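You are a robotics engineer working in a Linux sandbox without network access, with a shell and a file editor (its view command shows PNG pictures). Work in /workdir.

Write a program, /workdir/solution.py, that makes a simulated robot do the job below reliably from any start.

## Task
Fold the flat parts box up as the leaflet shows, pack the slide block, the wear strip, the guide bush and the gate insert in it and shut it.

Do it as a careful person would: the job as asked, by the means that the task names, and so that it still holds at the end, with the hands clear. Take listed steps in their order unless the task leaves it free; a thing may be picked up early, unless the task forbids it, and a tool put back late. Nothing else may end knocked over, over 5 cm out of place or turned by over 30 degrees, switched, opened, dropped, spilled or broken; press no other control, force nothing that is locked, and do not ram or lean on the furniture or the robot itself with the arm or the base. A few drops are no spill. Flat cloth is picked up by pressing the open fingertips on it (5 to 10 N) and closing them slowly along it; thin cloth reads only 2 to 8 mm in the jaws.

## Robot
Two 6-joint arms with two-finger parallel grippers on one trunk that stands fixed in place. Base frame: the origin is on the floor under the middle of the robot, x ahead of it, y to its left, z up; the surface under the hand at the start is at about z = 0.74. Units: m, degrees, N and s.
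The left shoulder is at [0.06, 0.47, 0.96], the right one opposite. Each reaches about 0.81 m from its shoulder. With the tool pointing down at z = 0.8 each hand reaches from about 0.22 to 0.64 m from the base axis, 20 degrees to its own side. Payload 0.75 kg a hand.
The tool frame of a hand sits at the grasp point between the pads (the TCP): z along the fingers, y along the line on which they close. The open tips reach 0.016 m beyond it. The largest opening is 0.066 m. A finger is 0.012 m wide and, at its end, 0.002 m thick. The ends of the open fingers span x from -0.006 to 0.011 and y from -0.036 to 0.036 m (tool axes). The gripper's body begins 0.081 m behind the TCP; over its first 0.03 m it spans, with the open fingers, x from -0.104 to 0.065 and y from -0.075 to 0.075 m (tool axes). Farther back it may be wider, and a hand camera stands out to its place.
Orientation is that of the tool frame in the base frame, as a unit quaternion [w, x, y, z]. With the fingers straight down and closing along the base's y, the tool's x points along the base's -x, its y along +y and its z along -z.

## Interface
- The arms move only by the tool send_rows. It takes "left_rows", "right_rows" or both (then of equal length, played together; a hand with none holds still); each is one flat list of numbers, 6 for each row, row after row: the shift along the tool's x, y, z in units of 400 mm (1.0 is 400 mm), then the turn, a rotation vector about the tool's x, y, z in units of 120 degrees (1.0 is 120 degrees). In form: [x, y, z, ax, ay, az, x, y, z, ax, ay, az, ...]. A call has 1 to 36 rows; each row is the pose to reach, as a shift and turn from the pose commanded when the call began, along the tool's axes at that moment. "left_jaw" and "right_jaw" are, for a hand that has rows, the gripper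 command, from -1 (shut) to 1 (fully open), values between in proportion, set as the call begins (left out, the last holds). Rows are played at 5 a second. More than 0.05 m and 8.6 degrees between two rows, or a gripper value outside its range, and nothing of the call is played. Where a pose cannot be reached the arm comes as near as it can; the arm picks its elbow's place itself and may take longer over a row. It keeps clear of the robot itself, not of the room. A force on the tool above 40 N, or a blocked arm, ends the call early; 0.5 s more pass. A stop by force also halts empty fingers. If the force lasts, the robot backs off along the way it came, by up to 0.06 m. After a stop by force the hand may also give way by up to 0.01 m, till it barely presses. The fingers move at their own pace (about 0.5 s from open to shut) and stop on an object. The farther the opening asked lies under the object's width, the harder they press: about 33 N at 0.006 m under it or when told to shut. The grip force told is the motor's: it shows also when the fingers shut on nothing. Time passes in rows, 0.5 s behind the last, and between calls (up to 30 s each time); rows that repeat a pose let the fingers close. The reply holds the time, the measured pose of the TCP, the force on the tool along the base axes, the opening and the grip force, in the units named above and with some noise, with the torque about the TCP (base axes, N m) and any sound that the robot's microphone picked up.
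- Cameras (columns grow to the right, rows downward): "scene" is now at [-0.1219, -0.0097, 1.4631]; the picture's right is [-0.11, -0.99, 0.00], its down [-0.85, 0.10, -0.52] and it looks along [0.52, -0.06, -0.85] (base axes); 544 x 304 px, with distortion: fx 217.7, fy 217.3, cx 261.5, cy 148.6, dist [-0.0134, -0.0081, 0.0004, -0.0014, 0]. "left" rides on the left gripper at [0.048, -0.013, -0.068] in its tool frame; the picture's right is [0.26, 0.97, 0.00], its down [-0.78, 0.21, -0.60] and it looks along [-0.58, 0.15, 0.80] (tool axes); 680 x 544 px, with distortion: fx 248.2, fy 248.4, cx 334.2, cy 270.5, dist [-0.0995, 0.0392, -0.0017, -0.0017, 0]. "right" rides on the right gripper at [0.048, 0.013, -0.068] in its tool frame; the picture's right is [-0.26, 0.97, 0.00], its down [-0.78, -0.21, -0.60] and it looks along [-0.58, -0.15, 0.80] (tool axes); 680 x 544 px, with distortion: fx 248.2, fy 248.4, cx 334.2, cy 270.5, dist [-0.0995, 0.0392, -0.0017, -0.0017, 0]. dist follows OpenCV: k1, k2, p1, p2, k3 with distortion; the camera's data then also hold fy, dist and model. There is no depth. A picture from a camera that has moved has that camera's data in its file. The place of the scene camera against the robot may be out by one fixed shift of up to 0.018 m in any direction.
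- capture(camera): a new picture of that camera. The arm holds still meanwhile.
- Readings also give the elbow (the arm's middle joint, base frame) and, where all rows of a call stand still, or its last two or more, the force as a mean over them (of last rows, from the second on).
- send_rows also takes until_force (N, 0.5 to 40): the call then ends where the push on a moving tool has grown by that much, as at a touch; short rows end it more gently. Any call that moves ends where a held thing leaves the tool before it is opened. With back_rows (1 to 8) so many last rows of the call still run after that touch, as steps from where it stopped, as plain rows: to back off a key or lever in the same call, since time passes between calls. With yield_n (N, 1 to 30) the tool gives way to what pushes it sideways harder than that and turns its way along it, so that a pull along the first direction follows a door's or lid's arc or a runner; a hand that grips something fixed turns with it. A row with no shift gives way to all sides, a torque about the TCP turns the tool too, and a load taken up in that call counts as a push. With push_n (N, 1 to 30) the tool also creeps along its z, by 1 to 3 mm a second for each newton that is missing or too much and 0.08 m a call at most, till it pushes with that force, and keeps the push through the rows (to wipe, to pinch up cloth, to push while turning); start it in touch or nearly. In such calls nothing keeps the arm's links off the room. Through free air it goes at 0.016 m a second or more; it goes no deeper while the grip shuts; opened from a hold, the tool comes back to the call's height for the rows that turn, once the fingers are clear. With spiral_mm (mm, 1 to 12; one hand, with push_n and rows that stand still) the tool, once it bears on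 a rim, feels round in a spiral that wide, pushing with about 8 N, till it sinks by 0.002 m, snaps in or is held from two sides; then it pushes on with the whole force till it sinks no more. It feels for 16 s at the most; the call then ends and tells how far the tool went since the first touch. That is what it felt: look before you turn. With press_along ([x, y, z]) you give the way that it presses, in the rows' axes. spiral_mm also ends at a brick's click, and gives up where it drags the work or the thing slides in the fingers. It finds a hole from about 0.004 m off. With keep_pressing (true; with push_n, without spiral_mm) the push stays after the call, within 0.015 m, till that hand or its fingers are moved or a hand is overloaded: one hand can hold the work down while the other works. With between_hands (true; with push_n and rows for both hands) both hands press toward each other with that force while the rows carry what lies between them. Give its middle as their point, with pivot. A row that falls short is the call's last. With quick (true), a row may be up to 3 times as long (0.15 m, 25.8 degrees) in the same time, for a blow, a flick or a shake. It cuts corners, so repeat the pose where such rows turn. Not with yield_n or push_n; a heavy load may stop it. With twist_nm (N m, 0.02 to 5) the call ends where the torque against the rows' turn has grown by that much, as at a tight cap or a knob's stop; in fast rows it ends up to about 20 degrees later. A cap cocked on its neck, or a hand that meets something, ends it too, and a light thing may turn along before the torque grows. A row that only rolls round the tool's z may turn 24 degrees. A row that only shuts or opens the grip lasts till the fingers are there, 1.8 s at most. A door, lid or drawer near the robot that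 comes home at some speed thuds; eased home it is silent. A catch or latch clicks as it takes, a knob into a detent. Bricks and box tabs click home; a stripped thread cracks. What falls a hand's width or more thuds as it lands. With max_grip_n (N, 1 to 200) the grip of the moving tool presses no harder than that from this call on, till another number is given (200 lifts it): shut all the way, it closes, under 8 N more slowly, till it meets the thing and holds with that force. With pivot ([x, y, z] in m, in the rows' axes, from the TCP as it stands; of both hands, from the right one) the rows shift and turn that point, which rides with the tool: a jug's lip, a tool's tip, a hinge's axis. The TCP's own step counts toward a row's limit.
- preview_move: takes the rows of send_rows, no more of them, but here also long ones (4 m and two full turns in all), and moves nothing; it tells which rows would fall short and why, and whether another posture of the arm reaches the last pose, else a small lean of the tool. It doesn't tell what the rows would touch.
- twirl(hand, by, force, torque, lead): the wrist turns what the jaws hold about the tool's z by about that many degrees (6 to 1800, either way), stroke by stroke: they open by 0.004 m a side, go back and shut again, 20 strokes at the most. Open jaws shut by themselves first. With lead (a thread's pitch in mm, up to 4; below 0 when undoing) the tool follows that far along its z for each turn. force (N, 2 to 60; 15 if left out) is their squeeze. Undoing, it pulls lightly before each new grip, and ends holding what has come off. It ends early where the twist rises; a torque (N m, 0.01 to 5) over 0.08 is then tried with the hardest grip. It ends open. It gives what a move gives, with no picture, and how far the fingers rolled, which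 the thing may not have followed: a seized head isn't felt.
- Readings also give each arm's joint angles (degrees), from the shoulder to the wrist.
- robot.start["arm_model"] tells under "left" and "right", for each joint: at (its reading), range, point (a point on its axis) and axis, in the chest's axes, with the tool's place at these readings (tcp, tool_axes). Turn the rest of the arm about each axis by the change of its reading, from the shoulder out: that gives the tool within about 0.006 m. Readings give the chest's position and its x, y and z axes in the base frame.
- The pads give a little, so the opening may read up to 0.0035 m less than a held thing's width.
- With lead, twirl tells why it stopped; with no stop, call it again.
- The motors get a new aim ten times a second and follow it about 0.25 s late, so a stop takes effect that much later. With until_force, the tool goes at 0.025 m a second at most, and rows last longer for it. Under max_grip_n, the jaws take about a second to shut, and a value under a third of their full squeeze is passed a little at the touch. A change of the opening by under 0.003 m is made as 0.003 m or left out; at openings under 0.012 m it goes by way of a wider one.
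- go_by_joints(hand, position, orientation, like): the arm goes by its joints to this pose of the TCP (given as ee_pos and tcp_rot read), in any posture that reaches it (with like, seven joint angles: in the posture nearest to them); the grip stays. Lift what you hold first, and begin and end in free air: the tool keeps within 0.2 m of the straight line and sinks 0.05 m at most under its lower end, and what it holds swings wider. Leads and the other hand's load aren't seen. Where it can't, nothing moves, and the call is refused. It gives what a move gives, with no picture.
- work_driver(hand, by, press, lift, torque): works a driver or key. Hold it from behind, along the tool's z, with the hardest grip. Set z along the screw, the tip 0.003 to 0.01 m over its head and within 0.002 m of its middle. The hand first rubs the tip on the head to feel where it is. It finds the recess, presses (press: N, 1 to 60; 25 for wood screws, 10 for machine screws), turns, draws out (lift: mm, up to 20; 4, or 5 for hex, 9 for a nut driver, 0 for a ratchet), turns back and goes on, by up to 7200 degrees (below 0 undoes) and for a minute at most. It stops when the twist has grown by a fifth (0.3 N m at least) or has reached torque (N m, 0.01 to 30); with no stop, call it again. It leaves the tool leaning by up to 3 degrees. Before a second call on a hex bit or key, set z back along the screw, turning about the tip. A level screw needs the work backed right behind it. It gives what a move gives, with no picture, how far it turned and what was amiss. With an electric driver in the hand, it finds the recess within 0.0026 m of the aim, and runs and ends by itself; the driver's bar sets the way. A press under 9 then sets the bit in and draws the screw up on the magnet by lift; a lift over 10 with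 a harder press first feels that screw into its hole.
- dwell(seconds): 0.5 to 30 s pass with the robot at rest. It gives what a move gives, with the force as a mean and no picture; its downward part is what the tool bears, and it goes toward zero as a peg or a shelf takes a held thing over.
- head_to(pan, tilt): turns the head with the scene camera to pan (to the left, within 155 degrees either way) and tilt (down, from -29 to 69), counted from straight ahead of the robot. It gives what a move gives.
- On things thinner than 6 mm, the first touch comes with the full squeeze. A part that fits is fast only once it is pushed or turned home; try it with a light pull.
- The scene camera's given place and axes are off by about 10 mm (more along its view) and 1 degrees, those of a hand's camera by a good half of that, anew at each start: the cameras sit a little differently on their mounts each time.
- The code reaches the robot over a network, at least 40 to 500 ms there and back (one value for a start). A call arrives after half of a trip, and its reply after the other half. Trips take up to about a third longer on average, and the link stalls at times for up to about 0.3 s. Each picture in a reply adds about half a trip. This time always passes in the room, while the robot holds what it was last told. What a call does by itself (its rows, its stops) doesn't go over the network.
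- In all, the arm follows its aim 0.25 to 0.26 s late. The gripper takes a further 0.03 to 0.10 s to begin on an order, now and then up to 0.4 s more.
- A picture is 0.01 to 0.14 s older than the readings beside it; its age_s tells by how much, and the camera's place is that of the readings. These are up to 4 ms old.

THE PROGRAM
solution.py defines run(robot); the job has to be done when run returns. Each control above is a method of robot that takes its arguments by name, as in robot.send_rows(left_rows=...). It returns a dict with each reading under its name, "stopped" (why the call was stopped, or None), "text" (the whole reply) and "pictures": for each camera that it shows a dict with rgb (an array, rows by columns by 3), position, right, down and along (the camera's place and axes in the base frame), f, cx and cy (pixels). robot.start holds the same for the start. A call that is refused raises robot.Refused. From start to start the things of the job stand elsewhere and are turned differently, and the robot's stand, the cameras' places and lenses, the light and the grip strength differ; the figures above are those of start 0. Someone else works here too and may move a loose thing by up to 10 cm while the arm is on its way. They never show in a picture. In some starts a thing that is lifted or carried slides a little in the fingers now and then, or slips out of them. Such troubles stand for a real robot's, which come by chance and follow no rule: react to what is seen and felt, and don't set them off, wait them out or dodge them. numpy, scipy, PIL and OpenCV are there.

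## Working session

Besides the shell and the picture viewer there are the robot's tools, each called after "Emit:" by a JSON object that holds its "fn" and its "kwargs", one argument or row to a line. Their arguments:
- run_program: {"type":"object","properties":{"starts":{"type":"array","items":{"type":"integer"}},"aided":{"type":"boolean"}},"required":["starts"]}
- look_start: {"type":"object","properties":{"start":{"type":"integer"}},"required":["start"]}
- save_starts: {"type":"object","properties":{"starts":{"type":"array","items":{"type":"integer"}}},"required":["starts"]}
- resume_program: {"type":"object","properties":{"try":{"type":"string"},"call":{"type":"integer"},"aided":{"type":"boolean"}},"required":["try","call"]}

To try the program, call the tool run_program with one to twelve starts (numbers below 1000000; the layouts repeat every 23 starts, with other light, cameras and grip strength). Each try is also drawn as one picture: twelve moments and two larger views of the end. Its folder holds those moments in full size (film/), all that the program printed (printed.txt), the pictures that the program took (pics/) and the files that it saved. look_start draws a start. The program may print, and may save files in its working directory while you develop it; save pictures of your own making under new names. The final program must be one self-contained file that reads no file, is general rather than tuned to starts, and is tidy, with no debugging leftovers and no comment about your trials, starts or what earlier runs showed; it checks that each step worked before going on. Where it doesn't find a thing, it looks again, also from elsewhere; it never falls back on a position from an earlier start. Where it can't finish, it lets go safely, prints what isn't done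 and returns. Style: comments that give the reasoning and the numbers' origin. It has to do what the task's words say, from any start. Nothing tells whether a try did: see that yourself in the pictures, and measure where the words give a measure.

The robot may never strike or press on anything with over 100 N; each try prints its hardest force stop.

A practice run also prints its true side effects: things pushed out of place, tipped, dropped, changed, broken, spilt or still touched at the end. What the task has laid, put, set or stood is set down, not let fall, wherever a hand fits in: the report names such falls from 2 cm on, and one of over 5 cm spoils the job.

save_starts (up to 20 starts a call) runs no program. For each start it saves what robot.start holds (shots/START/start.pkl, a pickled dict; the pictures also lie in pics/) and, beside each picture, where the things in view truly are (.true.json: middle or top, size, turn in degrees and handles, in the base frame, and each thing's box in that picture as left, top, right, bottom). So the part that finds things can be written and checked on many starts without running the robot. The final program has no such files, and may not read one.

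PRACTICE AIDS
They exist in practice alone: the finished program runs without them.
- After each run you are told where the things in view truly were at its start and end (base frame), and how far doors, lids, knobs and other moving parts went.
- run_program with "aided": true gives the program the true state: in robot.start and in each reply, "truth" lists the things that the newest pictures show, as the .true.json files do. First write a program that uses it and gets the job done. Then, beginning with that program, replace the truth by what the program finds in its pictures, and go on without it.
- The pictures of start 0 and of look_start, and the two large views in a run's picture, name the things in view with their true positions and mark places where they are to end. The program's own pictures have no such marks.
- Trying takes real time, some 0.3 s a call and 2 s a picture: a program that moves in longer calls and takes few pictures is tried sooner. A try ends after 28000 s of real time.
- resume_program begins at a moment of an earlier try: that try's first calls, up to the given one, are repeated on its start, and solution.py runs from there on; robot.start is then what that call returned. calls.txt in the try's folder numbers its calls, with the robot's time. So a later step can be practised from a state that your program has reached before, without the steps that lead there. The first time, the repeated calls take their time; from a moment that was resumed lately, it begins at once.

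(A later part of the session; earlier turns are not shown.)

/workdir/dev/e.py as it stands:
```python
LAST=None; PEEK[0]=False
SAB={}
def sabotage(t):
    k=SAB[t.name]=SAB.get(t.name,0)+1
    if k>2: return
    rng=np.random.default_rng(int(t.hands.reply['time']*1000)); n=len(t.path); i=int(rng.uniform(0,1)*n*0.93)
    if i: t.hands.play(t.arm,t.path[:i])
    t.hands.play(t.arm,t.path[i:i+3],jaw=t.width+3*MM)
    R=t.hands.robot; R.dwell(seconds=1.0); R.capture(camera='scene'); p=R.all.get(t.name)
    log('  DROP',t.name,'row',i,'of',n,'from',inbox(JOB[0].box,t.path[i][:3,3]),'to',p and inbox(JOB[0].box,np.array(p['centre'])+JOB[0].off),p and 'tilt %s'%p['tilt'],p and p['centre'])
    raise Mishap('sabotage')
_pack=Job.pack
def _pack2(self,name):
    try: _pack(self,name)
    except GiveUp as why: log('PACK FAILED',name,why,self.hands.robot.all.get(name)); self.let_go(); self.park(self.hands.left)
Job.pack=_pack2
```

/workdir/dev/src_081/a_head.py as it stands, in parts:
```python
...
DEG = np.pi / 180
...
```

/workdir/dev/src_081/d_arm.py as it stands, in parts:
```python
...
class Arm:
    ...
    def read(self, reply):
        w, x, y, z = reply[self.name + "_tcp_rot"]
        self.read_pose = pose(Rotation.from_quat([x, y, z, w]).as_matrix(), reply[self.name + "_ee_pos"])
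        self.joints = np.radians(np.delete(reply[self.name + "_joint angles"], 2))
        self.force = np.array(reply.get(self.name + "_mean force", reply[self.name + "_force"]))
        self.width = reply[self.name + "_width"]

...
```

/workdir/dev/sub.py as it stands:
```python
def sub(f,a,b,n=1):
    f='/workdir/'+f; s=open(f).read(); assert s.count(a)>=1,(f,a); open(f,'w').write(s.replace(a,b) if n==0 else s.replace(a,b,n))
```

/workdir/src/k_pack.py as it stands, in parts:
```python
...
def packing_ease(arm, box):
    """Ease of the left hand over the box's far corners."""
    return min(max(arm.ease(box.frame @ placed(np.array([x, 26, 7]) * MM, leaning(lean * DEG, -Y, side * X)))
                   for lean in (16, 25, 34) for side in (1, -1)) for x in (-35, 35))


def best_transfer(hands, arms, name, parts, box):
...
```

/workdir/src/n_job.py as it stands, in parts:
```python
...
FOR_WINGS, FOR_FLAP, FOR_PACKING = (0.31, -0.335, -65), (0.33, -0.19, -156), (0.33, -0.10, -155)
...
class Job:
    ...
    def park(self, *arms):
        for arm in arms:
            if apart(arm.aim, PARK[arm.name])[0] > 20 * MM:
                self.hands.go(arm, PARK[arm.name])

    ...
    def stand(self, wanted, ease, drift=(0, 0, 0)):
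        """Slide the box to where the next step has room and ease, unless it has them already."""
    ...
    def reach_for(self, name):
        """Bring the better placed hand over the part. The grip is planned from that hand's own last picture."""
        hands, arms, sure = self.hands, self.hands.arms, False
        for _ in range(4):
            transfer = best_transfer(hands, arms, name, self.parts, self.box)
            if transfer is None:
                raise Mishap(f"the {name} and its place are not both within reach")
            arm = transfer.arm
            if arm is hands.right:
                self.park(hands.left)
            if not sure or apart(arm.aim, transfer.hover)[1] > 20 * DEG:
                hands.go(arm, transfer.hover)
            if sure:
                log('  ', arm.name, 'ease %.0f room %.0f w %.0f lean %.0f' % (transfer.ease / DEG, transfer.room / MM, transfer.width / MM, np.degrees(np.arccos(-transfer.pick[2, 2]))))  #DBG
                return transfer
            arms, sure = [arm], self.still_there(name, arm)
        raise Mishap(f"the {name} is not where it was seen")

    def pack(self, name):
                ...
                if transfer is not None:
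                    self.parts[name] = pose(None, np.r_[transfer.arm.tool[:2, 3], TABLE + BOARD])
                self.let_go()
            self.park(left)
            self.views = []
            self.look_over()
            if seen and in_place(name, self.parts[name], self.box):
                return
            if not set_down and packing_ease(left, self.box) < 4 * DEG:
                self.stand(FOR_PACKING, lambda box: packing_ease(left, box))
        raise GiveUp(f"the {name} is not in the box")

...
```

```bash
cd /workdir; cat > /tmp/ed.py <<'E'
exec(open('/workdir/dev/sub.py').read())
f='src/n_job.py'
sub(f,'''        hands, arms, sure = self.hands, self.hands.arms, False
        for _ in range(4):
''','''        hands, arms, sure = self.hands, self.hands.arms, False
        transfer = best_transfer(hands, arms, name, self.parts, self.box)
        if transfer is None or transfer.ease < 2 * DEG or transfer.room < 0:
            self.park(hands.left)
            self.stand(FOR_PACKING, lambda box: packing_ease(hands.left, box))
            self.park(hands.right)
        for _ in range(4):
''')
sub(f,'''            if not set_down and packing_ease(left, self.box) < 4 * DEG:
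                self.stand(FOR_PACKING, lambda box: packing_ease(left, box))
''','')
E
python3 /tmp/ed.py; cat src/i_fold.py; dev/x.sh; cp -r src dev/src_082
```

```text
# ---------------------------------------------------------------- folding with one hand
HOVER = 0.11


class Fork:
    """One finger pins the card beside a crease while the other prises up the flat panel beyond it.

    The blank weighs too little to stay put against a crease, so something must hold it down."""

    def __init__(self, hands, arm, box, name, along):
        self.hands, self.arm = hands, arm
        poses = box.panel_poses()
        parent = poses[PANELS[name][0]]
        point, axis = crease_line(name)
        self.out = parent[:3, :3] @ PANELS[name][1]
        # The front wall is taken by the fold of its hem, since the hem itself stands up by then.
        edge = carry(poses["top"], crease_line("inner")[0]) if name == "front" else carry(poses[name], point + PANELS[name][1] * panel_length(name))
        reach = (edge - carry(parent, point)) @ self.out + CARD / 2 * np.sin(box.folds[name])
        self.inset = min(OPEN - 3.5 * MM - reach, 20 * MM)
        self.span = self.inset + reach
        self.overhang = edge[2] - TABLE + 12 * MM if name == "front" else None
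        self.start = self.pin = carry(parent, point + np.abs(axis) * along + Z * CARD / 2) - self.out * self.inset
        self.flat = -CARD / OPEN   # the tilt with one finger on the card and one on the table
        self.ease, self.side = max((arm.path_ease([self.goal(tilt, OPEN, side=side).T for tilt in np.radians([0, 15, 30, 44])]), side)
                                   for side in (1, -1))
        if min(self.pin[0], edge[0] + (self.pin - carry(parent, point))[0]) < NEAR_LIMIT - 0.01:
            self.ease = min(self.ease, 0)
        self.hover = raised(self.goal(0, OPEN).T, HOVER)

    def goal(self, tilt, opening, press=0, other=0, side=None):
        """The line of the jaws rises by tilt; the pinning finger presses with `press`, the other with `other`."""
        side = side or self.side
        R = axes(self.out * np.sin(tilt) - Z * np.cos(tilt), side * (self.out * np.cos(tilt) + Z * np.sin(tilt)))
        heel = 2 * MM * (tilt > 0)   # a tilted fingertip stands on the outer edge of its 2 mm end
        at = finger(-side, opening + 2 * heel)
        centre = at + (finger(side, opening) - at) * other / max(press + other, 1)
        return Push(placed(self.pin - self.out * heel, R, at), -Z * (press + other), centre)

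    def land(self, press):
        hands, arm = self.hands, self.arm
        T = self.goal(self.flat, OPEN).T
        if self.overhang:
            outside = pose(None, self.out * 18 * MM) @ T
            hands.move(arm, raised(outside, 70 * MM), raised(outside, self.overhang), step=15 * MM, jaw=OPEN)
        else:
            hands.move(arm, raised(T, 50 * MM), step=25 * MM, jaw=OPEN)
        hands.move(arm, raised(T, 6 * MM), step=15 * MM)
        hands.settle(arm)
        hands.play(arm, [T, self.goal(self.flat, OPEN, press / 2, 2), self.goal(self.flat, OPEN, press, 3)])

    def prise(self, span, squeeze, press, tilts, shove):
        """Squeeze the panel's edge toward the pin and tilt the hand: friction takes the edge along.

        The hand also shoves inward. Dragged the other way, the blank would load only the pin."""
        def goal(tilt, other=0):
            # As the panel rises, its edge comes nearer the pin by some 7 mm a radian.
            push = self.goal(tilt, span - 7 * MM * max(tilt, 0), press * (1 - 0.3 * tilt), other)
            push.force -= self.out * min(shove / self.arm.give(push, self.out), 6)
            return push

        self.hands.play(self.arm, [goal(self.flat, 3)] * 3, span - 18 * MM, max_grip_n=squeeze)
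        tips(self, 'squeezed (span %.1f)' % (span / MM))  #DBG
        span = self.arm.width
        self.hands.play(self.arm, [goal(tilt) for tilt in np.radians(tilts)])
        tips(self, 'tilted')  #DBG

    def slid(self):
        """How far the pinning finger, and the blank under it, has slid."""
        return (carry(self.arm.tool, finger(-self.side, self.arm.width)) - self.start) * [1, 1, 0]

    def lower(self, tilt, press):
        """Let the panel go and put the free finger back on the table; the blank stays where it has slid to."""
        self.pin = self.pin - self.arm.lag(finger(-self.side, self.arm.width)) * [1, 1, 0]
        # Opening the jaws of a steeply tilted hand would drive the pinning finger into the table.
        self.hands.play(self.arm, [self.goal(t, self.arm.width, press) for t in np.linspace(tilt, 16 * DEG, 4)])
        self.hands.play(self.arm, [self.goal(t, OPEN, press) for t in np.linspace(14 * DEG, self.flat, 4)], OPEN)

    def pump(self):
        """Two strokes: the first breaks the crease, the second gets under the edge that then stands up."""
        self.land(14)
        self.prise(self.span, 10, 19, [-2, -1, *range(1, 22, 2), *range(25, 38, 3)], 38 * MM)
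        self.lower(37 * DEG, 10)
        self.prise(self.span - 2 * MM, 7, 15, range(2, 43, 4), 19 * MM)

    def leave(self):
        """Open the jaws with the pinning finger kept in place, so that the panel springs back unhindered."""
        arm = self.arm
        T = placed(carry(arm.tool, finger(-self.side, arm.width)) + Z * 3 * MM, arm.aim[:3, :3], finger(-self.side))
        self.hands.move(arm, T, step=12 * MM, jaw=OPEN, max_grip_n=FULL_GRIP)
        self.hands.move(arm, raised(backed(T, 25 * MM), 25 * MM), raised(self.goal(0, OPEN).T, HOVER), step=20 * MM)


class Grip:
    """A panel held by its faces. Turning it presses its parent onto the table, which gives the counter-force."""

    def __init__(self, hands, arm, name, tips, inward, states, sides=(1, -1)):
        """The fingers point along `inward` and end at `tips`, both given in the flat blank."""
        self.hands, self.arm, self.name, self.box = hands, arm, name, states[0]
        self.slant = np.eye(4)   # how the hand departs from the box's true shape, to put a load on it
        poses = [box.panel_poses()[name] for box in states]
        seats = [placed(tips, axes(inward, side * Z)) for side in sides]
        self.ease, self.seat = max(((arm.path_ease([backed(poses[0] @ seat, 35 * MM)] + [T @ seat for T in poses]), seat) for seat in seats),
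                                   key=lambda pair: pair[0])
        self.hover = backed(self.tool(self.box), 30 * MM)
        self.hover = raised(self.hover, max(TABLE + 0.1 - carry(self.hover, TIP)[2], 30 * MM))

    def tool(self, box):
        return self.slant @ box.panel_poses()[self.name] @ self.seat

    def take(self, box, opening, T=None):
        self.box, T = box, self.tool(box) if T is None else T
        self.hands.move(self.arm, raised(backed(T, 35 * MM), 20 * MM), step=25 * MM, jaw=opening, max_grip_n=FULL_GRIP)
        self.hands.move(self.arm, backed(T, 30 * MM))
        self.hands.settle(self.arm)
        self.hands.move(self.arm, T)
        self.hands.set_jaws(self.arm, 0)
        log('   grip %.1f' % (self.arm.width / MM), self.arm.lag() / MM, end='')  #DBG

    def check(self):
        """Card in the jaws reads 1.8 mm, as the pads give; shut on nothing they read 0."""
        if not 0.8 * MM < self.arm.width < 6 * MM:
            raise Mishap(f"the {self.name} is not in the jaws")

    def scoop(self, box, held):
        """Take a panel that stands flatter than the hand can lean: the squeeze brings it up to the state `held`."""
        angle = np.arcsin(-self.tool(held)[2, 2])
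        point, out = crease_line(self.name)[0], PANELS[self.name][1]
        along = carry(self.seat, TIP) - point
        along -= out * np.dot(along, out)
        crossing = carry(box.panel_poses()[self.name], point + along + out * (panel_length(self.name) - 11 * MM))
        T = placed(crossing, self.tool(held)[:3, :3], TIP - Z * 10 * MM)
        T = backed(T, max(TABLE + 3 * MM + 15 * MM * np.cos(angle) - carry(T, TIP)[2], 0) / np.sin(angle))
        self.take(held, 30 * MM, T)
        # The squeeze can bring the panel upright only as the hand rises.
        self.box = self.box.changed(shift=(carry(T, TIP) - carry(self.tool(self.box), TIP)) * [1, 1, 0])
        self.hands.move(self.arm, self.tool(self.box), step=4 * MM)
        log('   risen %.1f' % (self.arm.width / MM), self.arm.lag() / MM)  #DBG
        self.check()

    def bring(self, box, press=0, step=10 * MM):
        n = max(len(line(self.tool(self.box), self.tool(box), step)), int(abs(box.folds[self.name] - self.box.folds[self.name]) / (6 * DEG)))
        # Where the arm is stiff, half a millimetre of error would use up a newton; so the aim also goes a little lower.
        path = [Push(raised(self.tool(blend(self.box, box, k / n)), -0.1 * MM * press), -Z * press) for k in range(n + 1)]
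        self.box = box
        self.hands.play(self.arm, path)

    def bend(self, degrees, press=3):
        self.bring(self.box.changed({self.name: degrees * DEG}), press)

    def take_higher(self, by):
        """Grip again nearer the edge. The panel must stand at rest, or it would lift the box with the finger."""
        self.hands.play(self.arm, [self.tool(self.box)] * 2, 26 * MM)
        self.seat = backed(self.seat, by)
        self.hands.move(self.arm, self.tool(self.box))
        self.hands.set_jaws(self.arm, 0)
        self.check()

    def flatten(self, stages):
        """Beyond 136 degrees the hand cannot lean with the panel; the upper finger presses it on alone.

        A stage is the jaws' opening (mm) and rows of the panel's angle, the hand's lean and the force."""
        upper = -1 if self.seat[2, 1] > 0 else 1
        spot = carry(self.seat, TIP) - Z * CARD / 2

        def goal(opening, angle, lean, force):
            R = self.tool(self.box.changed({self.name: (90 + lean) * DEG}))[:3, :3]
            at = finger(upper, max(opening * MM, CARD))
            point = carry(self.box.changed({self.name: angle * DEG}).panel_poses()[self.name], spot)
            return Push(placed(point, R, at), -Z * force, at)

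        try:
            for opening, rows in stages:
                self.hands.play(self.arm, [goal(opening, *row) for row in rows], opening * MM)
        except Mishap:
            pass   # stopped by force, the panel has been pressed as far as it goes
        log('   flatten', opening, peek(self.hands, self.arm), self.arm.force, self.arm.lag(self.arm.goal.at) / MM)  #DBG
        angle, lean, force = rows[-1]
        self.hands.play(self.arm, [goal(opening, a, min(lean, a - 90), force * max(a - 140, 0) / (angle - 140) / 2)
                                   for a in np.arange(angle, 90, -8)])
        self.hands.move(self.arm, raised(self.arm.aim, 70 * MM), step=20 * MM)

    def release(self, opening):
        T = self.tool(self.box)
        self.hands.play(self.arm, [T] * 2, opening)
        self.hands.move(self.arm, backed(T, 40 * MM), raised(backed(T, 40 * MM), 40 * MM), step=20 * MM)


# A crease springs back to 0.6 of what it was bent beyond 15 degrees, so only a panel pressed nearly
# flat stays upright. The sides' ears meet the walls at 150 degrees; the wings can go to 176.
PRESS_DOWN = [(0, [(140, 46, 6), (144, 46, 10), (146, 46, 12)]), (13, [(148, 46, 12), (148, 46, 12), (150, 40, 14), (151, 40, 16)])]
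PRESS_FLAT = [PRESS_DOWN[0], (13, [(149, 46, 12), (152, 40, 12)]), (20, [(156, 32, 13), (162, 24, 13)]),
              (26, [(167, 15, 13), (172, 8, 14), (176, 5, 15), (176, 5, 15)])]


def edge_grip(hands, arm, name, along, states, depth=22 * MM):
    point, axis = crease_line(name)
    out = PANELS[name][1]
    return Grip(hands, arm, name, point + np.abs(axis) * along + out * (panel_length(name) - depth), -out, states)


def ear_grip(hands, arm, box, name):
    """From above, on the upright side's ear, with ease to roll it in by 165 degrees."""
    side = PANELS[name][0]
    up = PANELS[side][1]
    states = [box.changed({side: 86 * DEG, name: angle}) for angle in np.linspace(box.folds[name], 165 * DEG, 5)]
    return Grip(hands, arm, name, crease_line(name)[0] + PANELS[name][1] * 34 * MM + up * 126 * MM, -up, states)


class Drag:
    """The fingertips press on a flat wing or ear and slide the blank: rubber grips card better than card does wood."""
    PRESS = 12

    def __init__(self, hands, arm, states):
        self.hands, self.arm = hands, arm
        few = states[:-1:3] + states[-1:]

        def merit(seat):
            path = [state.frame @ seat for state in few]
            ease, points = arm.path_ease(path), np.array(path)[:, :3, 3]
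            # Fingertips twist on the card unless they travel some 0.25 m for each radian that it is to turn.
            lacking = 0.25 * np.abs(wrap(np.diff([state.yaw for state in few]))) - np.linalg.norm(np.diff(points, axis=0), axis=1)
            return -9 if ease < 0 else (min(ease, 12 * DEG) - 4 * lacking.clip(0).sum() - 5 * max(NEAR_LIMIT - points[:, 0].min(), 0)
                                        - 0.02 * np.abs(arm.solve(path[0]) - arm.aim_joints).max())

        spots = [(sign * 107, 205) for sign in SIDES.values()]
        spots += [(sign * 116, y) for side, sign in SIDES.items() for y in (-96, 94) if states[0].folds[side + " side"] < 5 * DEG]
        self.seat = max((placed(np.r_[np.array(spot) * MM, CARD], axes(-Z, heading(roll)))
                         for spot in spots for roll in np.radians(np.arange(0, 360, 30))), key=merit)
        self.hover = raised(states[0].frame @ self.seat, HOVER)
        log('   drag', carry(self.seat, TIP)[:2] / MM, '%.2f' % merit(self.seat))  #DBG

    def run(self, states):
        hands, arm = self.hands, self.arm
        path = [states[0].frame @ self.seat]
        for state in states[1:]:
            path += line(path[-1], state.frame @ self.seat, 14 * MM)
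        hands.move(arm, raised(path[0], 6 * MM), step=20 * MM, jaw=20 * MM)
        hands.settle(arm)
        pulls = [Push(T, self.PRESS * (0.3 * unit(T[:3, 3] - last[:3, 3]) - Z)) for last, T in zip(path, path[1:])]
        hands.play(arm, [Push(path[0], -Z * share * self.PRESS) for share in (0, 0.5, 1)] + pulls
                   + [Push(path[-1], -Z * share * self.PRESS) for share in (1, 0.5, 0)])
        hands.move(arm, raised(path[-1], 10 * MM), raised(path[-1], HOVER), step=20 * MM)


class Tow:
    """Once a side stands up, it is the handle by which the box is slid."""

    def __init__(self, hands, arm, states):
        def grip(name):
            lifted = {name: min(states[0].folds[name] + 10 * DEG, 88 * DEG)}
            return edge_grip(hands, arm, name, 0, [state.changed(lifted) for state in states[::3] + states[-1:]])

        self.held = max((grip(name) for name in upright_sides(states[0])), key=lambda grip: grip.ease)
        self.hover = raised(self.held.tool(self.held.box), 80 * MM)

    def run(self, states):
        held = self.held
        states = [state.changed({held.name: held.box.folds[held.name]}) for state in states]
        held.take(states[0], 44 * MM)
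        held.check()
        held.hands.play(held.arm, [Push(held.tool(state), -Z) for state in states])
        held.box = states[-1]
        held.release(44 * MM)


def upright_sides(box):
    return [side + " side" for side in SIDES if box.folds[side + " side"] > 55 * DEG]
```

Emit:
{"fn": "run_program", "kwargs": {
  "starts": [113,114,115,116,117,118,119,120,121,122,123,124],
  "aided": true
}}

```text
start 113: the program ran to its end; ended at 2060 s after 1207 calls; force stops 2, the hardest at 44 N; side effects: rb wear was dropped, not set down; rb gate was dropped, not set down; wear strip was let fall 5 cm into its place; gate insert was let fall 6 cm into its place; picture: runs/082_start113/film.png
truly, at the start (base frame, m): flat parts box middle [0.315, -0.232, 0.741], turned -71.0 degrees; slide block middle [0.499, 0.037, 0.761], turned 163.0 degrees; flat parts box inside top [0.317, -0.232, 0.743], turned -71.0 degrees; wear strip middle [0.436, 0.147, 0.76], turned 163.0 degrees; guide bush middle [0.411, 0.063, 0.761], turned 163.0 degrees; gate insert middle [0.524, 0.12, 0.76], turned 163.0 degrees; flat parts box back wall middle [0.406, -0.201, 0.741], turned to -0.0 degrees (shut 90.0, open 0.0); grey kit board middle [0.471, 0.1, 0.746], turned 163.0 degrees; flat parts box left back ear middle [0.368, -0.092, 0.741], turned to 0.0 degrees (shut 90.0, open 0.0); flat parts box left side middle [0.278, -0.122, 0.741], turned to 0.0 degrees (shut 90.0, open 0.0); flat parts box lid middle [0.492, -0.172, 0.741], turned to -0.0 degrees (shut 90.0, open 0.0); flat parts box right back ear middle [0.443, -0.311, 0.741], turned to 0.0 degrees (shut 90.0, open 0.0); flat parts box right side middle [0.352, -0.342, 0.741], turned to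 0.0 degrees (shut 90.0, open 0.0); flat parts box front wall middle [0.224, -0.263, 0.741], turned to -0.0 degrees (shut 90.0, open 0.0); flat parts box left lid wing middle [0.461, -0.071, 0.741], turned to 0.0 degrees (shut 90.0, open 0.0); flat parts box right lid wing middle [0.529, -0.271, 0.741], turned to 0.0 degrees (shut 90.0, open 0.0)
truly, at the end (base frame, m): flat parts box middle [0.333, -0.124, 0.741], turned -151.0 degrees; slide block middle [0.381, -0.13, 0.752], turned 119.0 degrees; flat parts box inside top [0.334, -0.126, 0.743], turned -151.0 degrees; wear strip middle [0.374, 0.03, 0.76], turned 131.0 degrees; guide bush middle [0.349, -0.075, 0.752], turned -176.0 degrees; gate insert middle [0.455, -0.049, 0.748], turned -69.0 degrees; flat parts box lid flap middle [0.363, -0.177, 0.923], turned to 35.4 degrees (shut 90.0, open 0.0); flat parts box right lid wing middle [0.292, -0.228, 0.844], turned to 90.1 degrees (shut 90.0, open 0.0); flat parts box lid middle [0.377, -0.202, 0.845], turned to 51.5 degrees (shut 90.0, open 0.0); flat parts box right back ear middle [0.312, -0.217, 0.766], turned to 86.3 degrees (shut 90.0, open 0.0); flat parts box back wall middle [0.376, -0.2, 0.761], turned to 50.6 degrees (shut 90.0, open 0.0); flat parts box left lid wing middle [0.444, -0.142, 0.844], turned to 88.9 degrees (shut 90.0, open 0.0); flat parts box right side middle [0.253, -0.17, 0.766], turned to 89.0 degrees (shut 90.0, open 0.0); flat parts box left back ear middle [0.424, -0.154, 0.766], turned to 86.3 degrees (shut 90.0, open 0.0); grey kit board middle [0.471, 0.1, 0.746], turned 164.0 degrees; flat parts box wall top middle [0.3, -0.065, 0.791], turned to 82.3 degrees (shut 90.0, open 0.0)
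truly, parts that move: flat parts box back wall turns from 90 (shut) to 0 (open) degrees: -0 at the start, -3.4 to 90.5 on the way, 50.6 at the end; flat parts box left back ear turns from 90 (shut) to 0 (open) degrees: 0 at the start, -21 to 157 on the way, 86.3 at the end; flat parts box left side turns from 90 (shut) to 0 (open) degrees: 0 at the start, 0 to 147.1 on the way, 89.1 at the end; flat parts box lid turns from 90 (shut) to 0 (open) degrees: -0 at the start, -1.7 to 89.4 on the way, 51.5 at the end; flat parts box right back ear turns from 90 (shut) to 0 (open) degrees: 0 at the start, -20.5 to 157.6 on the way, 86.3 at the end; flat parts box right side turns from 90 (shut) to 0 (open) degrees: 0 at the start, 0 to 147 on the way, 89 at the end; flat parts box front wall turns from 90 (shut) to 0 (open) degrees: -0 at the start, -1.3 to 90.6 on the way, 89.5 at the end; flat parts box left lid wing turns from 90 (shut) to 0 (open) degrees: 0 at the start, -0.2 to 162.1 on the way, 88.9 at the end
mishap: stopped in row 1 (right hand): the force on the tool passed its limit at 44 N (the readings are from after the stop); the commanded pose is now the measured one
mishap: sabotage
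mishap: sabotage
mishap: sabotage
mishap: a finger has come down on something beside the guide bush
mishap: a finger has come down on something beside the guide bush
letting go: stopped in row 2 (left hand): the force on the tool passed its limit at 40 N (the readings are from after the stop); the commanded pose is now the measured one
mishap: a finger has come down on something beside the guide bush
mishap: sabotage
mishap: sabotage
mishap: sabotage
Stopped: the box cannot be made out. Not done: shut the lid.

start 114: the program ran to its end; ended at 2155 s after 1301 calls; force stops 1, the hardest at 44 N; side effects: rb gate was dropped, not set down; gate insert was let fall 7 cm into its place; picture: runs/082_start114/film.png
truly, at the start (base frame, m): flat parts box middle [0.38, -0.129, 0.741], turned -104.0 degrees; slide block middle [0.464, 0.238, 0.761], turned -55.0 degrees; flat parts box inside top [0.382, -0.129, 0.743], turned -104.0 degrees; wear strip middle [0.445, 0.113, 0.76], turned -55.0 degrees; guide bush middle [0.516, 0.162, 0.761], turned -55.0 degrees; gate insert middle [0.393, 0.188, 0.76], turned -55.0 degrees; flat parts box front wall middle [0.287, -0.106, 0.741], turned to -0.0 degrees (shut 90.0, open 0.0); grey kit board middle [0.447, 0.171, 0.746], turned -55.0 degrees; flat parts box wall top middle [0.26, -0.099, 0.741], turned to -0.0 degrees (shut 90.0, open 0.0); flat parts box inner wall middle [0.233, -0.093, 0.741], turned to 0.0 degrees (shut 90.0, open 0.0); flat parts box right side middle [0.353, -0.242, 0.741], turned to 0.0 degrees (shut 90.0, open 0.0); flat parts box right front ear middle [0.258, -0.218, 0.741], turned to -0.0 degrees (shut 90.0, open 0.0); flat parts box left side middle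 [0.408, -0.016, 0.741], turned to 0.0 degrees (shut 90.0, open 0.0); flat parts box left front ear middle [0.313, 0.007, 0.741], turned to -0.0 degrees (shut 90.0, open 0.0); flat parts box back wall middle [0.474, -0.151, 0.741], turned to -0.0 degrees (shut 90.0, open 0.0); flat parts box right back ear middle [0.446, -0.264, 0.741], turned to 0.0 degrees (shut 90.0, open 0.0)
truly, at the end (base frame, m): flat parts box middle [0.349, -0.126, 0.741], turned -155.0 degrees; slide block middle [0.458, 0.023, 0.749], turned -69.0 degrees; flat parts box inside top [0.349, -0.128, 0.743], turned -155.0 degrees; wear strip middle [0.331, -0.166, 0.751], turned -66.0 degrees; guide bush middle [0.37, -0.086, 0.752], turned 26.0 degrees; gate insert middle [0.296, 0.012, 0.748], turned 78.0 degrees; flat parts box lid flap middle [0.375, -0.183, 0.923], turned to 35.5 degrees (shut 90.0, open 0.0); flat parts box right lid wing middle [0.299, -0.228, 0.844], turned to 87.6 degrees (shut 90.0, open 0.0); flat parts box lid middle [0.387, -0.208, 0.845], turned to 51.1 degrees (shut 90.0, open 0.0); flat parts box right back ear middle [0.32, -0.217, 0.766], turned to 86.2 degrees (shut 90.0, open 0.0); flat parts box left lid wing middle [0.458, -0.154, 0.844], turned to 88.9 degrees (shut 90.0, open 0.0); flat parts box back wall middle [0.386, -0.205, 0.76], turned to 50.3 degrees (shut 90.0, open 0.0); grey kit board middle [0.447, 0.171, 0.746], turned -55.0 degrees; flat parts box right side middle [0.265, -0.165, 0.766], turned to 89.0 degrees (shut 90.0, open 0.0); flat parts box left back ear middle [0.437, -0.162, 0.766], turned to 86.3 degrees (shut 90.0, open 0.0); blue t-shirt middle [0.544, -0.621, 0.786], its own corners (two of the hem, then the upper outer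 ends) [[0.586, -0.523, 0.742], [0.568, -0.555, 0.741], [0.503, -0.524, 0.771], [0.518, -0.525, 0.744]], the middle of its top edge [0.522, -0.68, 0.819], 12% lying open
truly, parts that move: flat parts box front wall turns from 90 (shut) to 0 (open) degrees: -0 at the start, -0.5 to 90.7 on the way, 89.5 at the end; flat parts box wall top turns from 90 (shut) to 0 (open) degrees: -0 at the start, -0 to 83 on the way, 80.1 at the end; flat parts box inner wall turns from 90 (shut) to 0 (open) degrees: 0 at the start, -0.2 to 138.1 on the way, 98.9 at the end; flat parts box right side turns from 90 (shut) to 0 (open) degrees: 0 at the start, 0 to 148.2 on the way, 89 at the end; flat parts box right front ear turns from 90 (shut) to 0 (open) degrees: -0 at the start, -24.9 to 157.4 on the way, 89.6 at the end; flat parts box left side turns from 90 (shut) to 0 (open) degrees: 0 at the start, 0 to 147.5 on the way, 89.1 at the end; flat parts box left front ear turns from 90 (shut) to 0 (open) degrees: -0 at the start, -23 to 157.1 on the way, 89.6 at the end; flat parts box back wall turns from 90 (shut) to 0 (open) degrees: -0 at the start, -1.3 to 90.5 on the way, 50.3 at the end
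mishap: stopped in row 1 (right hand): the force on the tool passed its limit at 44 N (the readings are from after the stop); the commanded pose is now the measured one
mishap: sabotage
mishap: sabotage
mishap: sabotage
mishap: the wear strip is not in the jaws
mishap: sabotage
mishap: sabotage
mishap: sabotage
mishap: sabotage
Stopped: the box cannot be made out. Not done: shut the lid.

start 115: the program ran to its end; ended at 1653 s after 1022 calls; force stops 0; side effects: none; picture: runs/082_start115/film.png
truly, at the start (base frame, m): flat parts box middle [0.352, -0.146, 0.741], turned -98.0 degrees; slide block middle [0.473, 0.059, 0.761], turned 160.0 degrees; flat parts box inside top [0.354, -0.146, 0.743], turned -98.0 degrees; wear strip middle [0.417, 0.172, 0.76], turned 160.0 degrees; guide bush middle [0.387, 0.091, 0.761], turned 160.0 degrees; gate insert middle [0.503, 0.14, 0.76], turned 160.0 degrees; flat parts box back wall middle [0.448, -0.159, 0.741], turned to -0.0 degrees (shut 90.0, open 0.0); flat parts box right side middle [0.336, -0.261, 0.741], turned to 0.0 degrees (shut 90.0, open 0.0); flat parts box right back ear middle [0.431, -0.274, 0.741], turned to 0.0 degrees (shut 90.0, open 0.0); flat parts box front wall middle [0.257, -0.132, 0.741], turned to -0.0 degrees (shut 90.0, open 0.0); flat parts box left side middle [0.369, -0.031, 0.741], turned to 0.0 degrees (shut 90.0, open 0.0); grey kit board middle [0.449, 0.123, 0.746], turned 160.0 degrees; flat parts box left back ear middle [0.464, -0.045, 0.741], turned to 0.0 degrees (shut 90.0, open 0.0); flat parts box lid middle [0.538, -0.172, 0.741], turned to 0.0 degrees (shut 90.0, open 0.0); flat parts box wall top middle [0.23, -0.128, 0.741], turned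 to -0.0 degrees (shut 90.0, open 0.0); flat parts box right front ear middle [0.239, -0.247, 0.741], turned to -0.0 degrees (shut 90.0, open 0.0)
truly, at the end (base frame, m): flat parts box middle [0.472, -0.092, 0.749], turned 23.0 degrees; slide block middle [0.417, -0.152, 0.753], turned -67.0 degrees; flat parts box inside top [0.472, -0.09, 0.75], turned 23.0 degrees; wear strip middle [0.417, 0.172, 0.76], turned 160.0 degrees; gate insert middle [0.503, 0.14, 0.76], turned 160.0 degrees; flat parts box lid flap middle [0.372, 0.13, 0.839], turned to 55.9 degrees (shut 90.0, open 0.0); flat parts box right lid wing middle [0.481, 0.1, 0.819], turned to 89.7 degrees (shut 90.0, open 0.0); flat parts box lid middle [0.4, 0.071, 0.794], turned to -1.7 degrees (shut 90.0, open 0.0); flat parts box left lid wing middle [0.321, 0.033, 0.805], turned to 92.2 degrees (shut 90.0, open 0.0); flat parts box left front ear middle [0.44, -0.18, 0.768], turned to 89.6 degrees (shut 90.0, open 0.0); grey kit board middle [0.449, 0.123, 0.746], turned 160.0 degrees; flat parts box wall top middle [0.495, -0.157, 0.798], turned to 78.9 degrees (shut 90.0, open 0.0); flat parts box left side middle [0.386, -0.128, 0.766], turned to 89.6 degrees (shut 90.0, open 0.0); flat parts box front wall middle [0.498, -0.159, 0.773], turned to 89.5 degrees (shut 90.0, open 0.0); flat parts box inner wall middle [0.496, -0.152, 0.775], turned to 100.1 degrees (shut 90.0, open 0.0); blue t-shirt middle [0.543, -0.671, 0.786], its own corners (two of the hem, then the upper outer ends) [[0.586, -0.573, 0.742], [0.567, -0.605, 0.741], [0.503, -0.574, 0.771], [0.517, -0.575, 0.744]], the middle of its top edge [0.522, -0.73, 0.819], 12% lying open
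truly, parts that move: flat parts box back wall turns from 90 (shut) to 0 (open) degrees: -0 at the start, -1.3 to 82.8 on the way, 24 at the end; flat parts box right side turns from 90 (shut) to 0 (open) degrees: 0 at the start, 0 to 147.4 on the way, 88.6 at the end; flat parts box right back ear turns from 90 (shut) to 0 (open) degrees: 0 at the start, -22.8 to 156.6 on the way, 81.4 at the end; flat parts box front wall turns from 90 (shut) to 0 (open) degrees: -0 at the start, -0.7 to 90.6 on the way, 89.5 at the end; flat parts box left side turns from 90 (shut) to 0 (open) degrees: 0 at the start, 0 to 147.1 on the way, 89.6 at the end; flat parts box left back ear turns from 90 (shut) to 0 (open) degrees: 0 at the start, -22 to 159.4 on the way, 83.3 at the end; flat parts box lid turns from 90 (shut) to 0 (open) degrees: 0 at the start, -1.7 to 6.8 on the way, -1.7 at the end; flat parts box wall top turns from 90 (shut) to 0 (open) degrees: -0 at the start, -0.4 to 80.7 on the way, 78.9 at the end
mishap: sabotage
mishap: sabotage
mishap: a finger has come down on something beside the slide block
mishap: the right hand cannot reach [0.3 0.1 0.9]
mishap: the right hand cannot reach [0.3 0.1 0.9]
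mishap: the right hand cannot reach [0.3 0.1 0.9]
Stopped: the box cannot be made out. Not done: shut the lid.

start 116: the program ran to its end; ended at 2244 s after 1427 calls; force stops 1, the hardest at 40 N; side effects: rb bush was dropped, not set down; rb gate was dropped, not set down; slide block was let fall 3 cm into its place; guide bush was let fall 8 cm into its place; gate insert was let fall 6 cm into its place; picture: runs/082_start116/film.png
truly, at the start (base frame, m): flat parts box middle [0.305, -0.108, 0.741], turned -106.0 degrees; slide block middle [0.407, 0.195, 0.761], turned -115.0 degrees; flat parts box inside top [0.306, -0.109, 0.743], turned -106.0 degrees; wear strip middle [0.289, 0.149, 0.76], turned -115.0 degrees; guide bush middle [0.367, 0.112, 0.761], turned -115.0 degrees; gate insert middle [0.328, 0.232, 0.76], turned -115.0 degrees; flat parts box back wall middle [0.397, -0.136, 0.741], turned to -0.0 degrees (shut 90.0, open 0.0); flat parts box left side middle [0.338, 0.003, 0.741], turned to 0.0 degrees (shut 90.0, open 0.0); flat parts box left back ear middle [0.429, -0.024, 0.741], turned to 0.0 degrees (shut 90.0, open 0.0); flat parts box front wall middle [0.212, -0.081, 0.741], turned to -0.0 degrees (shut 90.0, open 0.0); grey kit board middle [0.34, 0.177, 0.746], turned -115.0 degrees; flat parts box right side middle [0.272, -0.22, 0.741], turned to 0.0 degrees (shut 90.0, open 0.0); flat parts box left front ear middle [0.244, 0.03, 0.741], turned to -0.0 degrees (shut 90.0, open 0.0); flat parts box wall top middle [0.186, -0.073, 0.741], turned to -0.0 degrees (shut 90.0, open 0.0); flat parts box right back ear middle [0.364, -0.247, 0.741], turned to 0.0 degrees (shut 90.0, open 0.0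); flat parts box lid middle [0.484, -0.161, 0.741], turned to -0.0 degrees (shut 90.0, open 0.0)
truly, at the end (base frame, m): flat parts box middle [0.351, -0.107, 0.741], turned -157.0 degrees; slide block middle [0.4, -0.042, 0.768], turned 90.0 degrees; flat parts box inside top [0.352, -0.109, 0.743], turned -157.0 degrees; wear strip middle [0.328, -0.149, 0.751], turned -66.0 degrees; guide bush middle [0.367, -0.067, 0.752], turned 115.0 degrees; gate insert middle [0.306, 0.059, 0.757], turned -112.0 degrees; grey kit board middle [0.341, 0.176, 0.746], turned -115.0 degrees; flat parts box right back ear middle [0.319, -0.195, 0.766], turned to 89.4 degrees (shut 90.0, open 0.0); flat parts box back wall middle [0.38, -0.174, 0.766], turned to 87.2 degrees (shut 90.0, open 0.0); flat parts box right lid wing middle [0.272, -0.145, 0.775], turned to 88.1 degrees (shut 90.0, open 0.0); flat parts box right side middle [0.267, -0.143, 0.766], turned to 90.1 degrees (shut 90.0, open 0.0); flat parts box lid middle [0.354, -0.114, 0.793], turned to 90.5 degrees (shut 90.0, open 0.0); flat parts box left back ear middle [0.437, -0.145, 0.766], turned to 89.4 degrees (shut 90.0, open 0.0); blue t-shirt middle [0.543, -0.621, 0.786], its own corners (two of the hem, then the upper outer ends) [[0.586, -0.523, 0.742], [0.567, -0.555, 0.741], [0.503, -0.524, 0.771], [0.518, -0.525, 0.744]], the middle of its top edge [0.522, -0.68, 0.819], 12% lying open
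truly, parts that move: flat parts box back wall turns from 90 (shut) to 0 (open) degrees: -0 at the start, -1.3 to 90.5 on the way, 87.2 at the end; flat parts box left side turns from 90 (shut) to 0 (open) degrees: 0 at the start, 0 to 145.4 on the way, 90.6 at the end; flat parts box left back ear turns from 90 (shut) to 0 (open) degrees: 0 at the start, -17.4 to 160.3 on the way, 89.4 at the end; flat parts box front wall turns from 90 (shut) to 0 (open) degrees: -0 at the start, -0.3 to 90.7 on the way, 89.5 at the end; flat parts box right side turns from 90 (shut) to 0 (open) degrees: 0 at the start, 0 to 148 on the way, 90.1 at the end; flat parts box left front ear turns from 90 (shut) to 0 (open) degrees: -0 at the start, -17.2 to 159.3 on the way, 89.9 at the end; flat parts box wall top turns from 90 (shut) to 0 (open) degrees: -0 at the start, -0.1 to 82.9 on the way, 81.1 at the end; flat parts box right back ear turns from 90 (shut) to 0 (open) degrees: 0 at the start, -24.2 to 158.6 on the way, 89.4 at the end
mishap: sabotage
mishap: sabotage
mishap: sabotage
mishap: sabotage
mishap: a finger has come down on something beside the guide bush
mishap: stopped in row 3 (left hand): the force on the tool passed its limit at 40 N (the readings are from after the stop); the commanded pose is now the measured one
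mishap: the guide bush is not where it was seen
mishap: sabotage
mishap: sabotage
mishap: sabotage
mishap: a finger has come down on something beside the gate insert
mishap: a finger has come down on something beside the gate insert
mishap: the lid has come down on a wall
letting go: the right hand cannot reach [ 0.3 -0.   0.9]
letting go: the right hand cannot reach [ 0.3 -0.   0.9]
letting go: the right hand cannot reach [ 0.3 -0.   0.9]
mishap: the lid has come down on a wall
The box is folded, packed and shut.

start 117: the program ran to its end; ended at 1899 s after 1206 calls; force stops 0; side effects: rb bush was dropped, not set down; rb gate was dropped, not set down; guide bush was let fall 7 cm into its place; gate insert was let fall 7 cm into its place; picture: runs/082_start117/film.png
truly, at the start (base frame, m): flat parts box middle [0.43, -0.099, 0.741], turned 174.0 degrees; slide block middle [0.47, 0.193, 0.761], turned -179.0 degrees; flat parts box inside top [0.43, -0.101, 0.743], turned 174.0 degrees; wear strip middle [0.376, 0.278, 0.76], turned -179.0 degrees; guide bush middle [0.378, 0.191, 0.761], turned -179.0 degrees; gate insert middle [0.468, 0.28, 0.76], turned -179.0 degrees; grey kit board middle [0.424, 0.244, 0.746], turned -179.0 degrees; flat parts box right side middle [0.315, -0.087, 0.741], turned to 0.0 degrees (shut 90.0, open 0.0); flat parts box right front ear middle [0.326, 0.01, 0.741], turned to -0.0 degrees (shut 90.0, open 0.0); flat parts box right back ear middle [0.305, -0.182, 0.741], turned to 0.0 degrees (shut 90.0, open 0.0); flat parts box inner wall middle [0.447, 0.051, 0.741], turned to -0.0 degrees (shut 90.0, open 0.0); flat parts box front wall middle [0.441, -0.004, 0.741], turned to -0.0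 degrees (shut 90.0, open 0.0); flat parts box wall top middle [0.444, 0.024, 0.741], turned to -0.0 degrees (shut 90.0, open 0.0); flat parts box back wall middle [0.42, -0.195, 0.741], turned to -0.0 degrees (shut 90.0, open 0.0); flat parts box right lid wing middle [0.304, -0.277, 0.741], turned to 0.0 degrees (shut 90.0, open 0.0); flat parts box lid middle [0.41, -0.286, 0.741], turned to 0.0 degrees (shut 90.0, open 0.0)
truly, at the end (base frame, m): flat parts box middle [0.328, -0.116, 0.741], turned -149.0 degrees; slide block middle [0.383, -0.12, 0.752], turned 119.0 degrees; flat parts box inside top [0.329, -0.117, 0.743], turned -149.0 degrees; wear strip middle [0.311, -0.158, 0.751], turned 122.0 degrees; guide bush middle [0.343, -0.074, 0.752], turned 61.0 degrees; gate insert middle [0.341, 0.009, 0.757], turned 27.0 degrees; flat parts box lid flap middle [0.358, -0.167, 0.922], turned to 38.5 degrees (shut 90.0, open 0.0); flat parts box right lid wing middle [0.289, -0.221, 0.844], turned to 89.3 degrees (shut 90.0, open 0.0); flat parts box lid middle [0.373, -0.192, 0.845], turned to 51.3 degrees (shut 90.0, open 0.0); grey kit board middle [0.424, 0.244, 0.746], turned -179.0 degrees; flat parts box right back ear middle [0.308, -0.209, 0.766], turned to 86.2 degrees (shut 90.0, open 0.0); flat parts box back wall middle [0.373, -0.191, 0.761], turned to 50.7 degrees (shut 90.0, open 0.0); flat parts box left lid wing middle [0.439, -0.131, 0.844], turned to 88.5 degrees (shut 90.0, open 0.0); flat parts box right side middle [0.249, -0.163, 0.766], turned to 89.0 degrees (shut 90.0, open 0.0); blue t-shirt middle [0.543, -0.621, 0.786], its own corners (two of the hem, then the upper outer ends) [[0.586, -0.523, 0.742], [0.567, -0.555, 0.741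], [0.503, -0.524, 0.771], [0.517, -0.525, 0.744]], the middle of its top edge [0.522, -0.68, 0.819], 12% lying open; flat parts box left back ear middle [0.419, -0.143, 0.766], turned to 86.2 degrees (shut 90.0, open 0.0)
truly, parts that move: flat parts box right side turns from 90 (shut) to 0 (open) degrees: 0 at the start, 0 to 147.6 on the way, 89 at the end; flat parts box right front ear turns from 90 (shut) to 0 (open) degrees: -0 at the start, -22.6 to 158.1 on the way, 89.6 at the end; flat parts box right back ear turns from 90 (shut) to 0 (open) degrees: 0 at the start, -22.8 to 157.9 on the way, 86.2 at the end; flat parts box inner wall turns from 90 (shut) to 0 (open) degrees: -0 at the start, -0.2 to 138.8 on the way, 100.4 at the end; flat parts box front wall turns from 90 (shut) to 0 (open) degrees: -0 at the start, -0.3 to 90.7 on the way, 89.5 at the end; flat parts box wall top turns from 90 (shut) to 0 (open) degrees: -0 at the start, -0.7 to 80.8 on the way, 78.6 at the end; flat parts box back wall turns from 90 (shut) to 0 (open) degrees: -0 at the start, -1.3 to 90.5 on the way, 50.7 at the end; flat parts box right lid wing turns from 90 (shut) to 0 (open) degrees: 0 at the start, -0.1 to 163 on the way, 89.3 at the end
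mishap: sabotage
mishap: sabotage
mishap: sabotage
mishap: sabotage
mishap: sabotage
mishap: sabotage
mishap: sabotage
mishap: sabotage
The box is folded, packed and shut.

start 118: the program ran to its end; ended at 2225 s after 1368 calls; force stops 5, the hardest at 49 N; side effects: rb bush was dropped, not set down; guide bush was let fall 7 cm into its place; picture: runs/082_start118/film.png
truly, at the start (base frame, m): flat parts box middle [0.325, -0.174, 0.741], turned -169.0 degrees; slide block middle [0.336, 0.225, 0.761], turned -7.0 degrees; flat parts box inside top [0.326, -0.175, 0.743], turned -169.0 degrees; wear strip middle [0.417, 0.127, 0.76], turned -7.0 degrees; guide bush middle [0.427, 0.214, 0.761], turned -7.0 degrees; gate insert middle [0.326, 0.138, 0.76], turned -7.0 degrees; flat parts box left side middle [0.44, -0.152, 0.741], turned to 0.0 degrees (shut 90.0, open 0.0); flat parts box left front ear middle [0.421, -0.056, 0.741], turned to -0.0 degrees (shut 90.0, open 0.0); flat parts box front wall middle [0.307, -0.079, 0.741], turned to -0.0 degrees (shut 90.0, open 0.0); flat parts box wall top middle [0.302, -0.052, 0.741], turned to -0.0 degrees (shut 90.0, open 0.0); flat parts box left back ear middle [0.457, -0.246, 0.741], turned to 0.0 degrees (shut 90.0, open 0.0); flat parts box inner wall middle [0.297, -0.025, 0.741], turned to -0.0 degrees (shut 90.0, open 0.0); flat parts box back wall middle [0.344, -0.268, 0.741], turned to -0.0 degrees (shut 90.0, open 0.0); grey kit board middle [0.375, 0.168, 0.746], turned -7.0 degrees; flat parts box right side middle [0.211, -0.195, 0.741], turned to 0.0 degrees (shut 90.0, open 0.0); flat parts box left lid wing middle [0.465, -0.341, 0.741], turned to 0.0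 degrees (shut 90.0, open 0.0)
truly, at the end (base frame, m): flat parts box middle [0.346, -0.227, 0.813], turned -102.0 degrees; slide block middle [0.353, 0.143, 0.761], turned -4.0 degrees; flat parts box inside top [0.345, -0.227, 0.815], turned -102.0 degrees; wear strip middle [0.33, -0.258, 0.776], turned -9.0 degrees; guide bush middle [0.35, -0.157, 0.767], turned -102.0 degrees; gate insert middle [0.254, 0.047, 0.748], turned 117.0 degrees; flat parts box right lid wing middle [0.234, -0.294, 0.935], turned to 87.7 degrees (shut 90.0, open 0.0); flat parts box right back ear middle [0.31, -0.285, 0.884], turned to 84.5 degrees (shut 90.0, open 0.0); flat parts box lid middle [0.261, -0.21, 0.951], turned to 35.7 degrees (shut 90.0, open 0.0); flat parts box back wall middle [0.334, -0.224, 0.906], turned to 32.6 degrees (shut 90.0, open 0.0); flat parts box right side middle [0.304, -0.312, 0.813], turned to 89.5 degrees (shut 90.0, open 0.0); flat parts box lid flap middle [0.181, -0.193, 0.972], turned to 34.5 degrees (shut 90.0, open 0.0); flat parts box left back ear middle [0.336, -0.159, 0.883], turned to 86.1 degrees (shut 90.0, open 0.0); flat parts box left lid wing middle [0.269, -0.121, 0.935], turned to 86.2 degrees (shut 90.0, open 0.0); grey kit board middle [0.375, 0.173, 0.746], turned -7.0 degrees; flat parts box inner wall middle [0.32, -0.222, 0.748], turned to 102.2 degrees (shut 90.0, open 0.0)
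truly, parts that move: flat parts box left side turns from 90 (shut) to 0 (open) degrees: 0 at the start, 0 to 148.4 on the way, 89.8 at the end; flat parts box left front ear turns from 90 (shut) to 0 (open) degrees: -0 at the start, -25.5 to 157.5 on the way, 89.6 at the end; flat parts box front wall turns from 90 (shut) to 0 (open) degrees: -0 at the start, -0.7 to 90.7 on the way, 89.7 at the end; flat parts box wall top turns from 90 (shut) to 0 (open) degrees: -0 at the start, -0.2 to 80.5 on the way, 78.2 at the end; flat parts box left back ear turns from 90 (shut) to 0 (open) degrees: 0 at the start, -25.7 to 162.3 on the way, 86.1 at the end; flat parts box inner wall turns from 90 (shut) to 0 (open) degrees: -0 at the start, -0.2 to 139.6 on the way, 102.2 at the end; flat parts box back wall turns from 90 (shut) to 0 (open) degrees: -0 at the start, -1.3 to 90.5 on the way, 32.6 at the end; flat parts box right side turns from 90 (shut) to 0 (open) degrees: 0 at the start, 0 to 148.1 on the way, 89.5 at the end
mishap: stopped in row 1 (right hand): the force on the tool passed its limit at 47 N (the readings are from after the stop); the commanded pose is now the measured one
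mishap: stopped in row 7 (right hand): the force on the tool passed its limit at 43 N (the readings are from after the stop); the commanded pose is now the measured one
mishap: stopped in row 3 (right hand): the force on the tool passed its limit at 49 N (the readings are from after the stop); the commanded pose is now the measured one
mishap: stopped in row 3 (right hand): the force on the tool passed its limit at 48 N (the readings are from after the stop); the commanded pose is now the measured one
mishap: sabotage
mishap: sabotage
mishap: sabotage
mishap: stopped in row 7 (left hand): the held thing left the tool; the commanded pose is now the measured one
mishap: the guide bush is not in the jaws
mishap: sabotage
mishap: sabotage
mishap: sabotage
mishap: stopped in row 2 (right hand): the force on the tool passed its limit at 40 N (the readings are from after the stop); the commanded pose is now the measured one
Stopped: the box cannot be made out. Not done: shut the lid.

start 119: the program ran to its end; ended at 2120 s after 1261 calls; force stops 0; side effects: rb slide was dropped, not set down; rb gate was dropped, not set down; slide block was let fall 7 cm into its place; gate insert was let fall 5 cm into its place; picture: runs/082_start119/film.png
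truly, at the start (base frame, m): flat parts box middle [0.297, -0.092, 0.741], turned -109.0 degrees; slide block middle [0.428, 0.096, 0.761], turned 103.0 degrees; flat parts box inside top [0.299, -0.092, 0.743], turned -109.0 degrees; wear strip middle [0.492, 0.205, 0.76], turned 103.0 degrees; guide bush middle [0.407, 0.185, 0.761], turned 103.0 degrees; gate insert middle [0.513, 0.116, 0.76], turned 103.0 degrees; flat parts box back wall middle [0.388, -0.122, 0.741], turned to -0.0 degrees (shut 90.0, open 0.0); flat parts box left side middle [0.334, 0.018, 0.741], turned to 0.0 degrees (shut 90.0, open 0.0); flat parts box left back ear middle [0.425, -0.012, 0.741], turned to 0.0 degrees (shut 90.0, open 0.0); flat parts box front wall middle [0.206, -0.061, 0.741], turned to -0.0 degrees (shut 90.0, open 0.0); flat parts box lid middle [0.474, -0.152, 0.741], turned to -0.0 degrees (shut 90.0, open 0.0); flat parts box left front ear middle [0.242, 0.05, 0.741], turned to -0.0 degrees (shut 90.0, open 0.0); flat parts box right side middle [0.26, -0.202, 0.741], turned to 0.0 degrees (shut 90.0, open 0.0); flat parts box right back ear middle [0.35, -0.232, 0.741], turned to 0.0 degrees (shut 90.0, open 0.0); flat parts box left lid wing middle [0.511, -0.053, 0.741], turned to 0.0 degrees (shut 90.0, open 0.0); flat parts box wall top middle [0.179, -0.052, 0.741], turned to -0.0 degrees (shut 90.0, open 0.0)
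truly, at the end (base frame, m): flat parts box middle [0.338, -0.106, 0.741], turned -155.0 degrees; slide block middle [0.415, 0.032, 0.758], turned 105.0 degrees; flat parts box inside top [0.338, -0.107, 0.743], turned -155.0 degrees; wear strip middle [0.317, -0.141, 0.751], turned -65.0 degrees; guide bush middle [0.358, -0.068, 0.752], turned -79.0 degrees; gate insert middle [0.352, -0.056, 0.778], turned 109.0 degrees; flat parts box right back ear middle [0.308, -0.195, 0.766], turned to 89.4 degrees (shut 90.0, open 0.0); flat parts box back wall middle [0.369, -0.171, 0.766], turned to 87.2 degrees (shut 90.0, open 0.0); flat parts box right lid wing middle [0.262, -0.145, 0.776], turned to 94.6 degrees (shut 90.0, open 0.0); grey kit board middle [0.469, 0.152, 0.746], turned 103.0 degrees; flat parts box right side middle [0.254, -0.145, 0.766], turned to 88.9 degrees (shut 90.0, open 0.0); flat parts box lid middle [0.341, -0.112, 0.794], turned to 89.5 degrees (shut 90.0, open 0.0); blue t-shirt middle [0.543, -0.621, 0.786], its own corners (two of the hem, then the upper outer ends) [[0.586, -0.523, 0.742], [0.567, -0.555, 0.741], [0.503, -0.524, 0.771], [0.518, -0.525, 0.744]], the middle of its top edge [0.522, -0.68, 0.819], 12% lying open; flat parts box left back ear middle [0.425, -0.14, 0.766], turned to 89.4 degrees (shut 90.0, open 0.0)
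truly, parts that move: flat parts box back wall turns from 90 (shut) to 0 (open) degrees: -0 at the start, -1.4 to 90.5 on the way, 87.2 at the end; flat parts box left side turns from 90 (shut) to 0 (open) degrees: 0 at the start, 0 to 146.4 on the way, 89.7 at the end; flat parts box left back ear turns from 90 (shut) to 0 (open) degrees: 0 at the start, -20.6 to 160.5 on the way, 89.4 at the end; flat parts box front wall turns from 90 (shut) to 0 (open) degrees: -0 at the start, -0.9 to 90.7 on the way, 89.5 at the end; flat parts box lid turns from 90 (shut) to 0 (open) degrees: -0 at the start, -1 to 89.5 on the way, 89.5 at the end; flat parts box left front ear turns from 90 (shut) to 0 (open) degrees: -0 at the start, -20.5 to 161.5 on the way, 89.6 at the end; flat parts box right side turns from 90 (shut) to 0 (open) degrees: 0 at the start, 0 to 146.8 on the way, 88.9 at the end; flat parts box right back ear turns from 90 (shut) to 0 (open) degrees: 0 at the start, -20.5 to 158.7 on the way, 89.4 at the end
mishap: sabotage
mishap: sabotage
mishap: sabotage
mishap: sabotage
mishap: sabotage
mishap: sabotage
mishap: sabotage
mishap: the lid has come down on a wall
The box is folded, packed and shut.

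start 120: the program ran to its end; ended at 2106 s after 1337 calls; force stops 1, the hardest at 44 N; side effects: rb gate was dropped, not set down; wear strip was let fall 4 cm into its place; gate insert was let fall 7 cm into its place; picture: runs/082_start120/film.png
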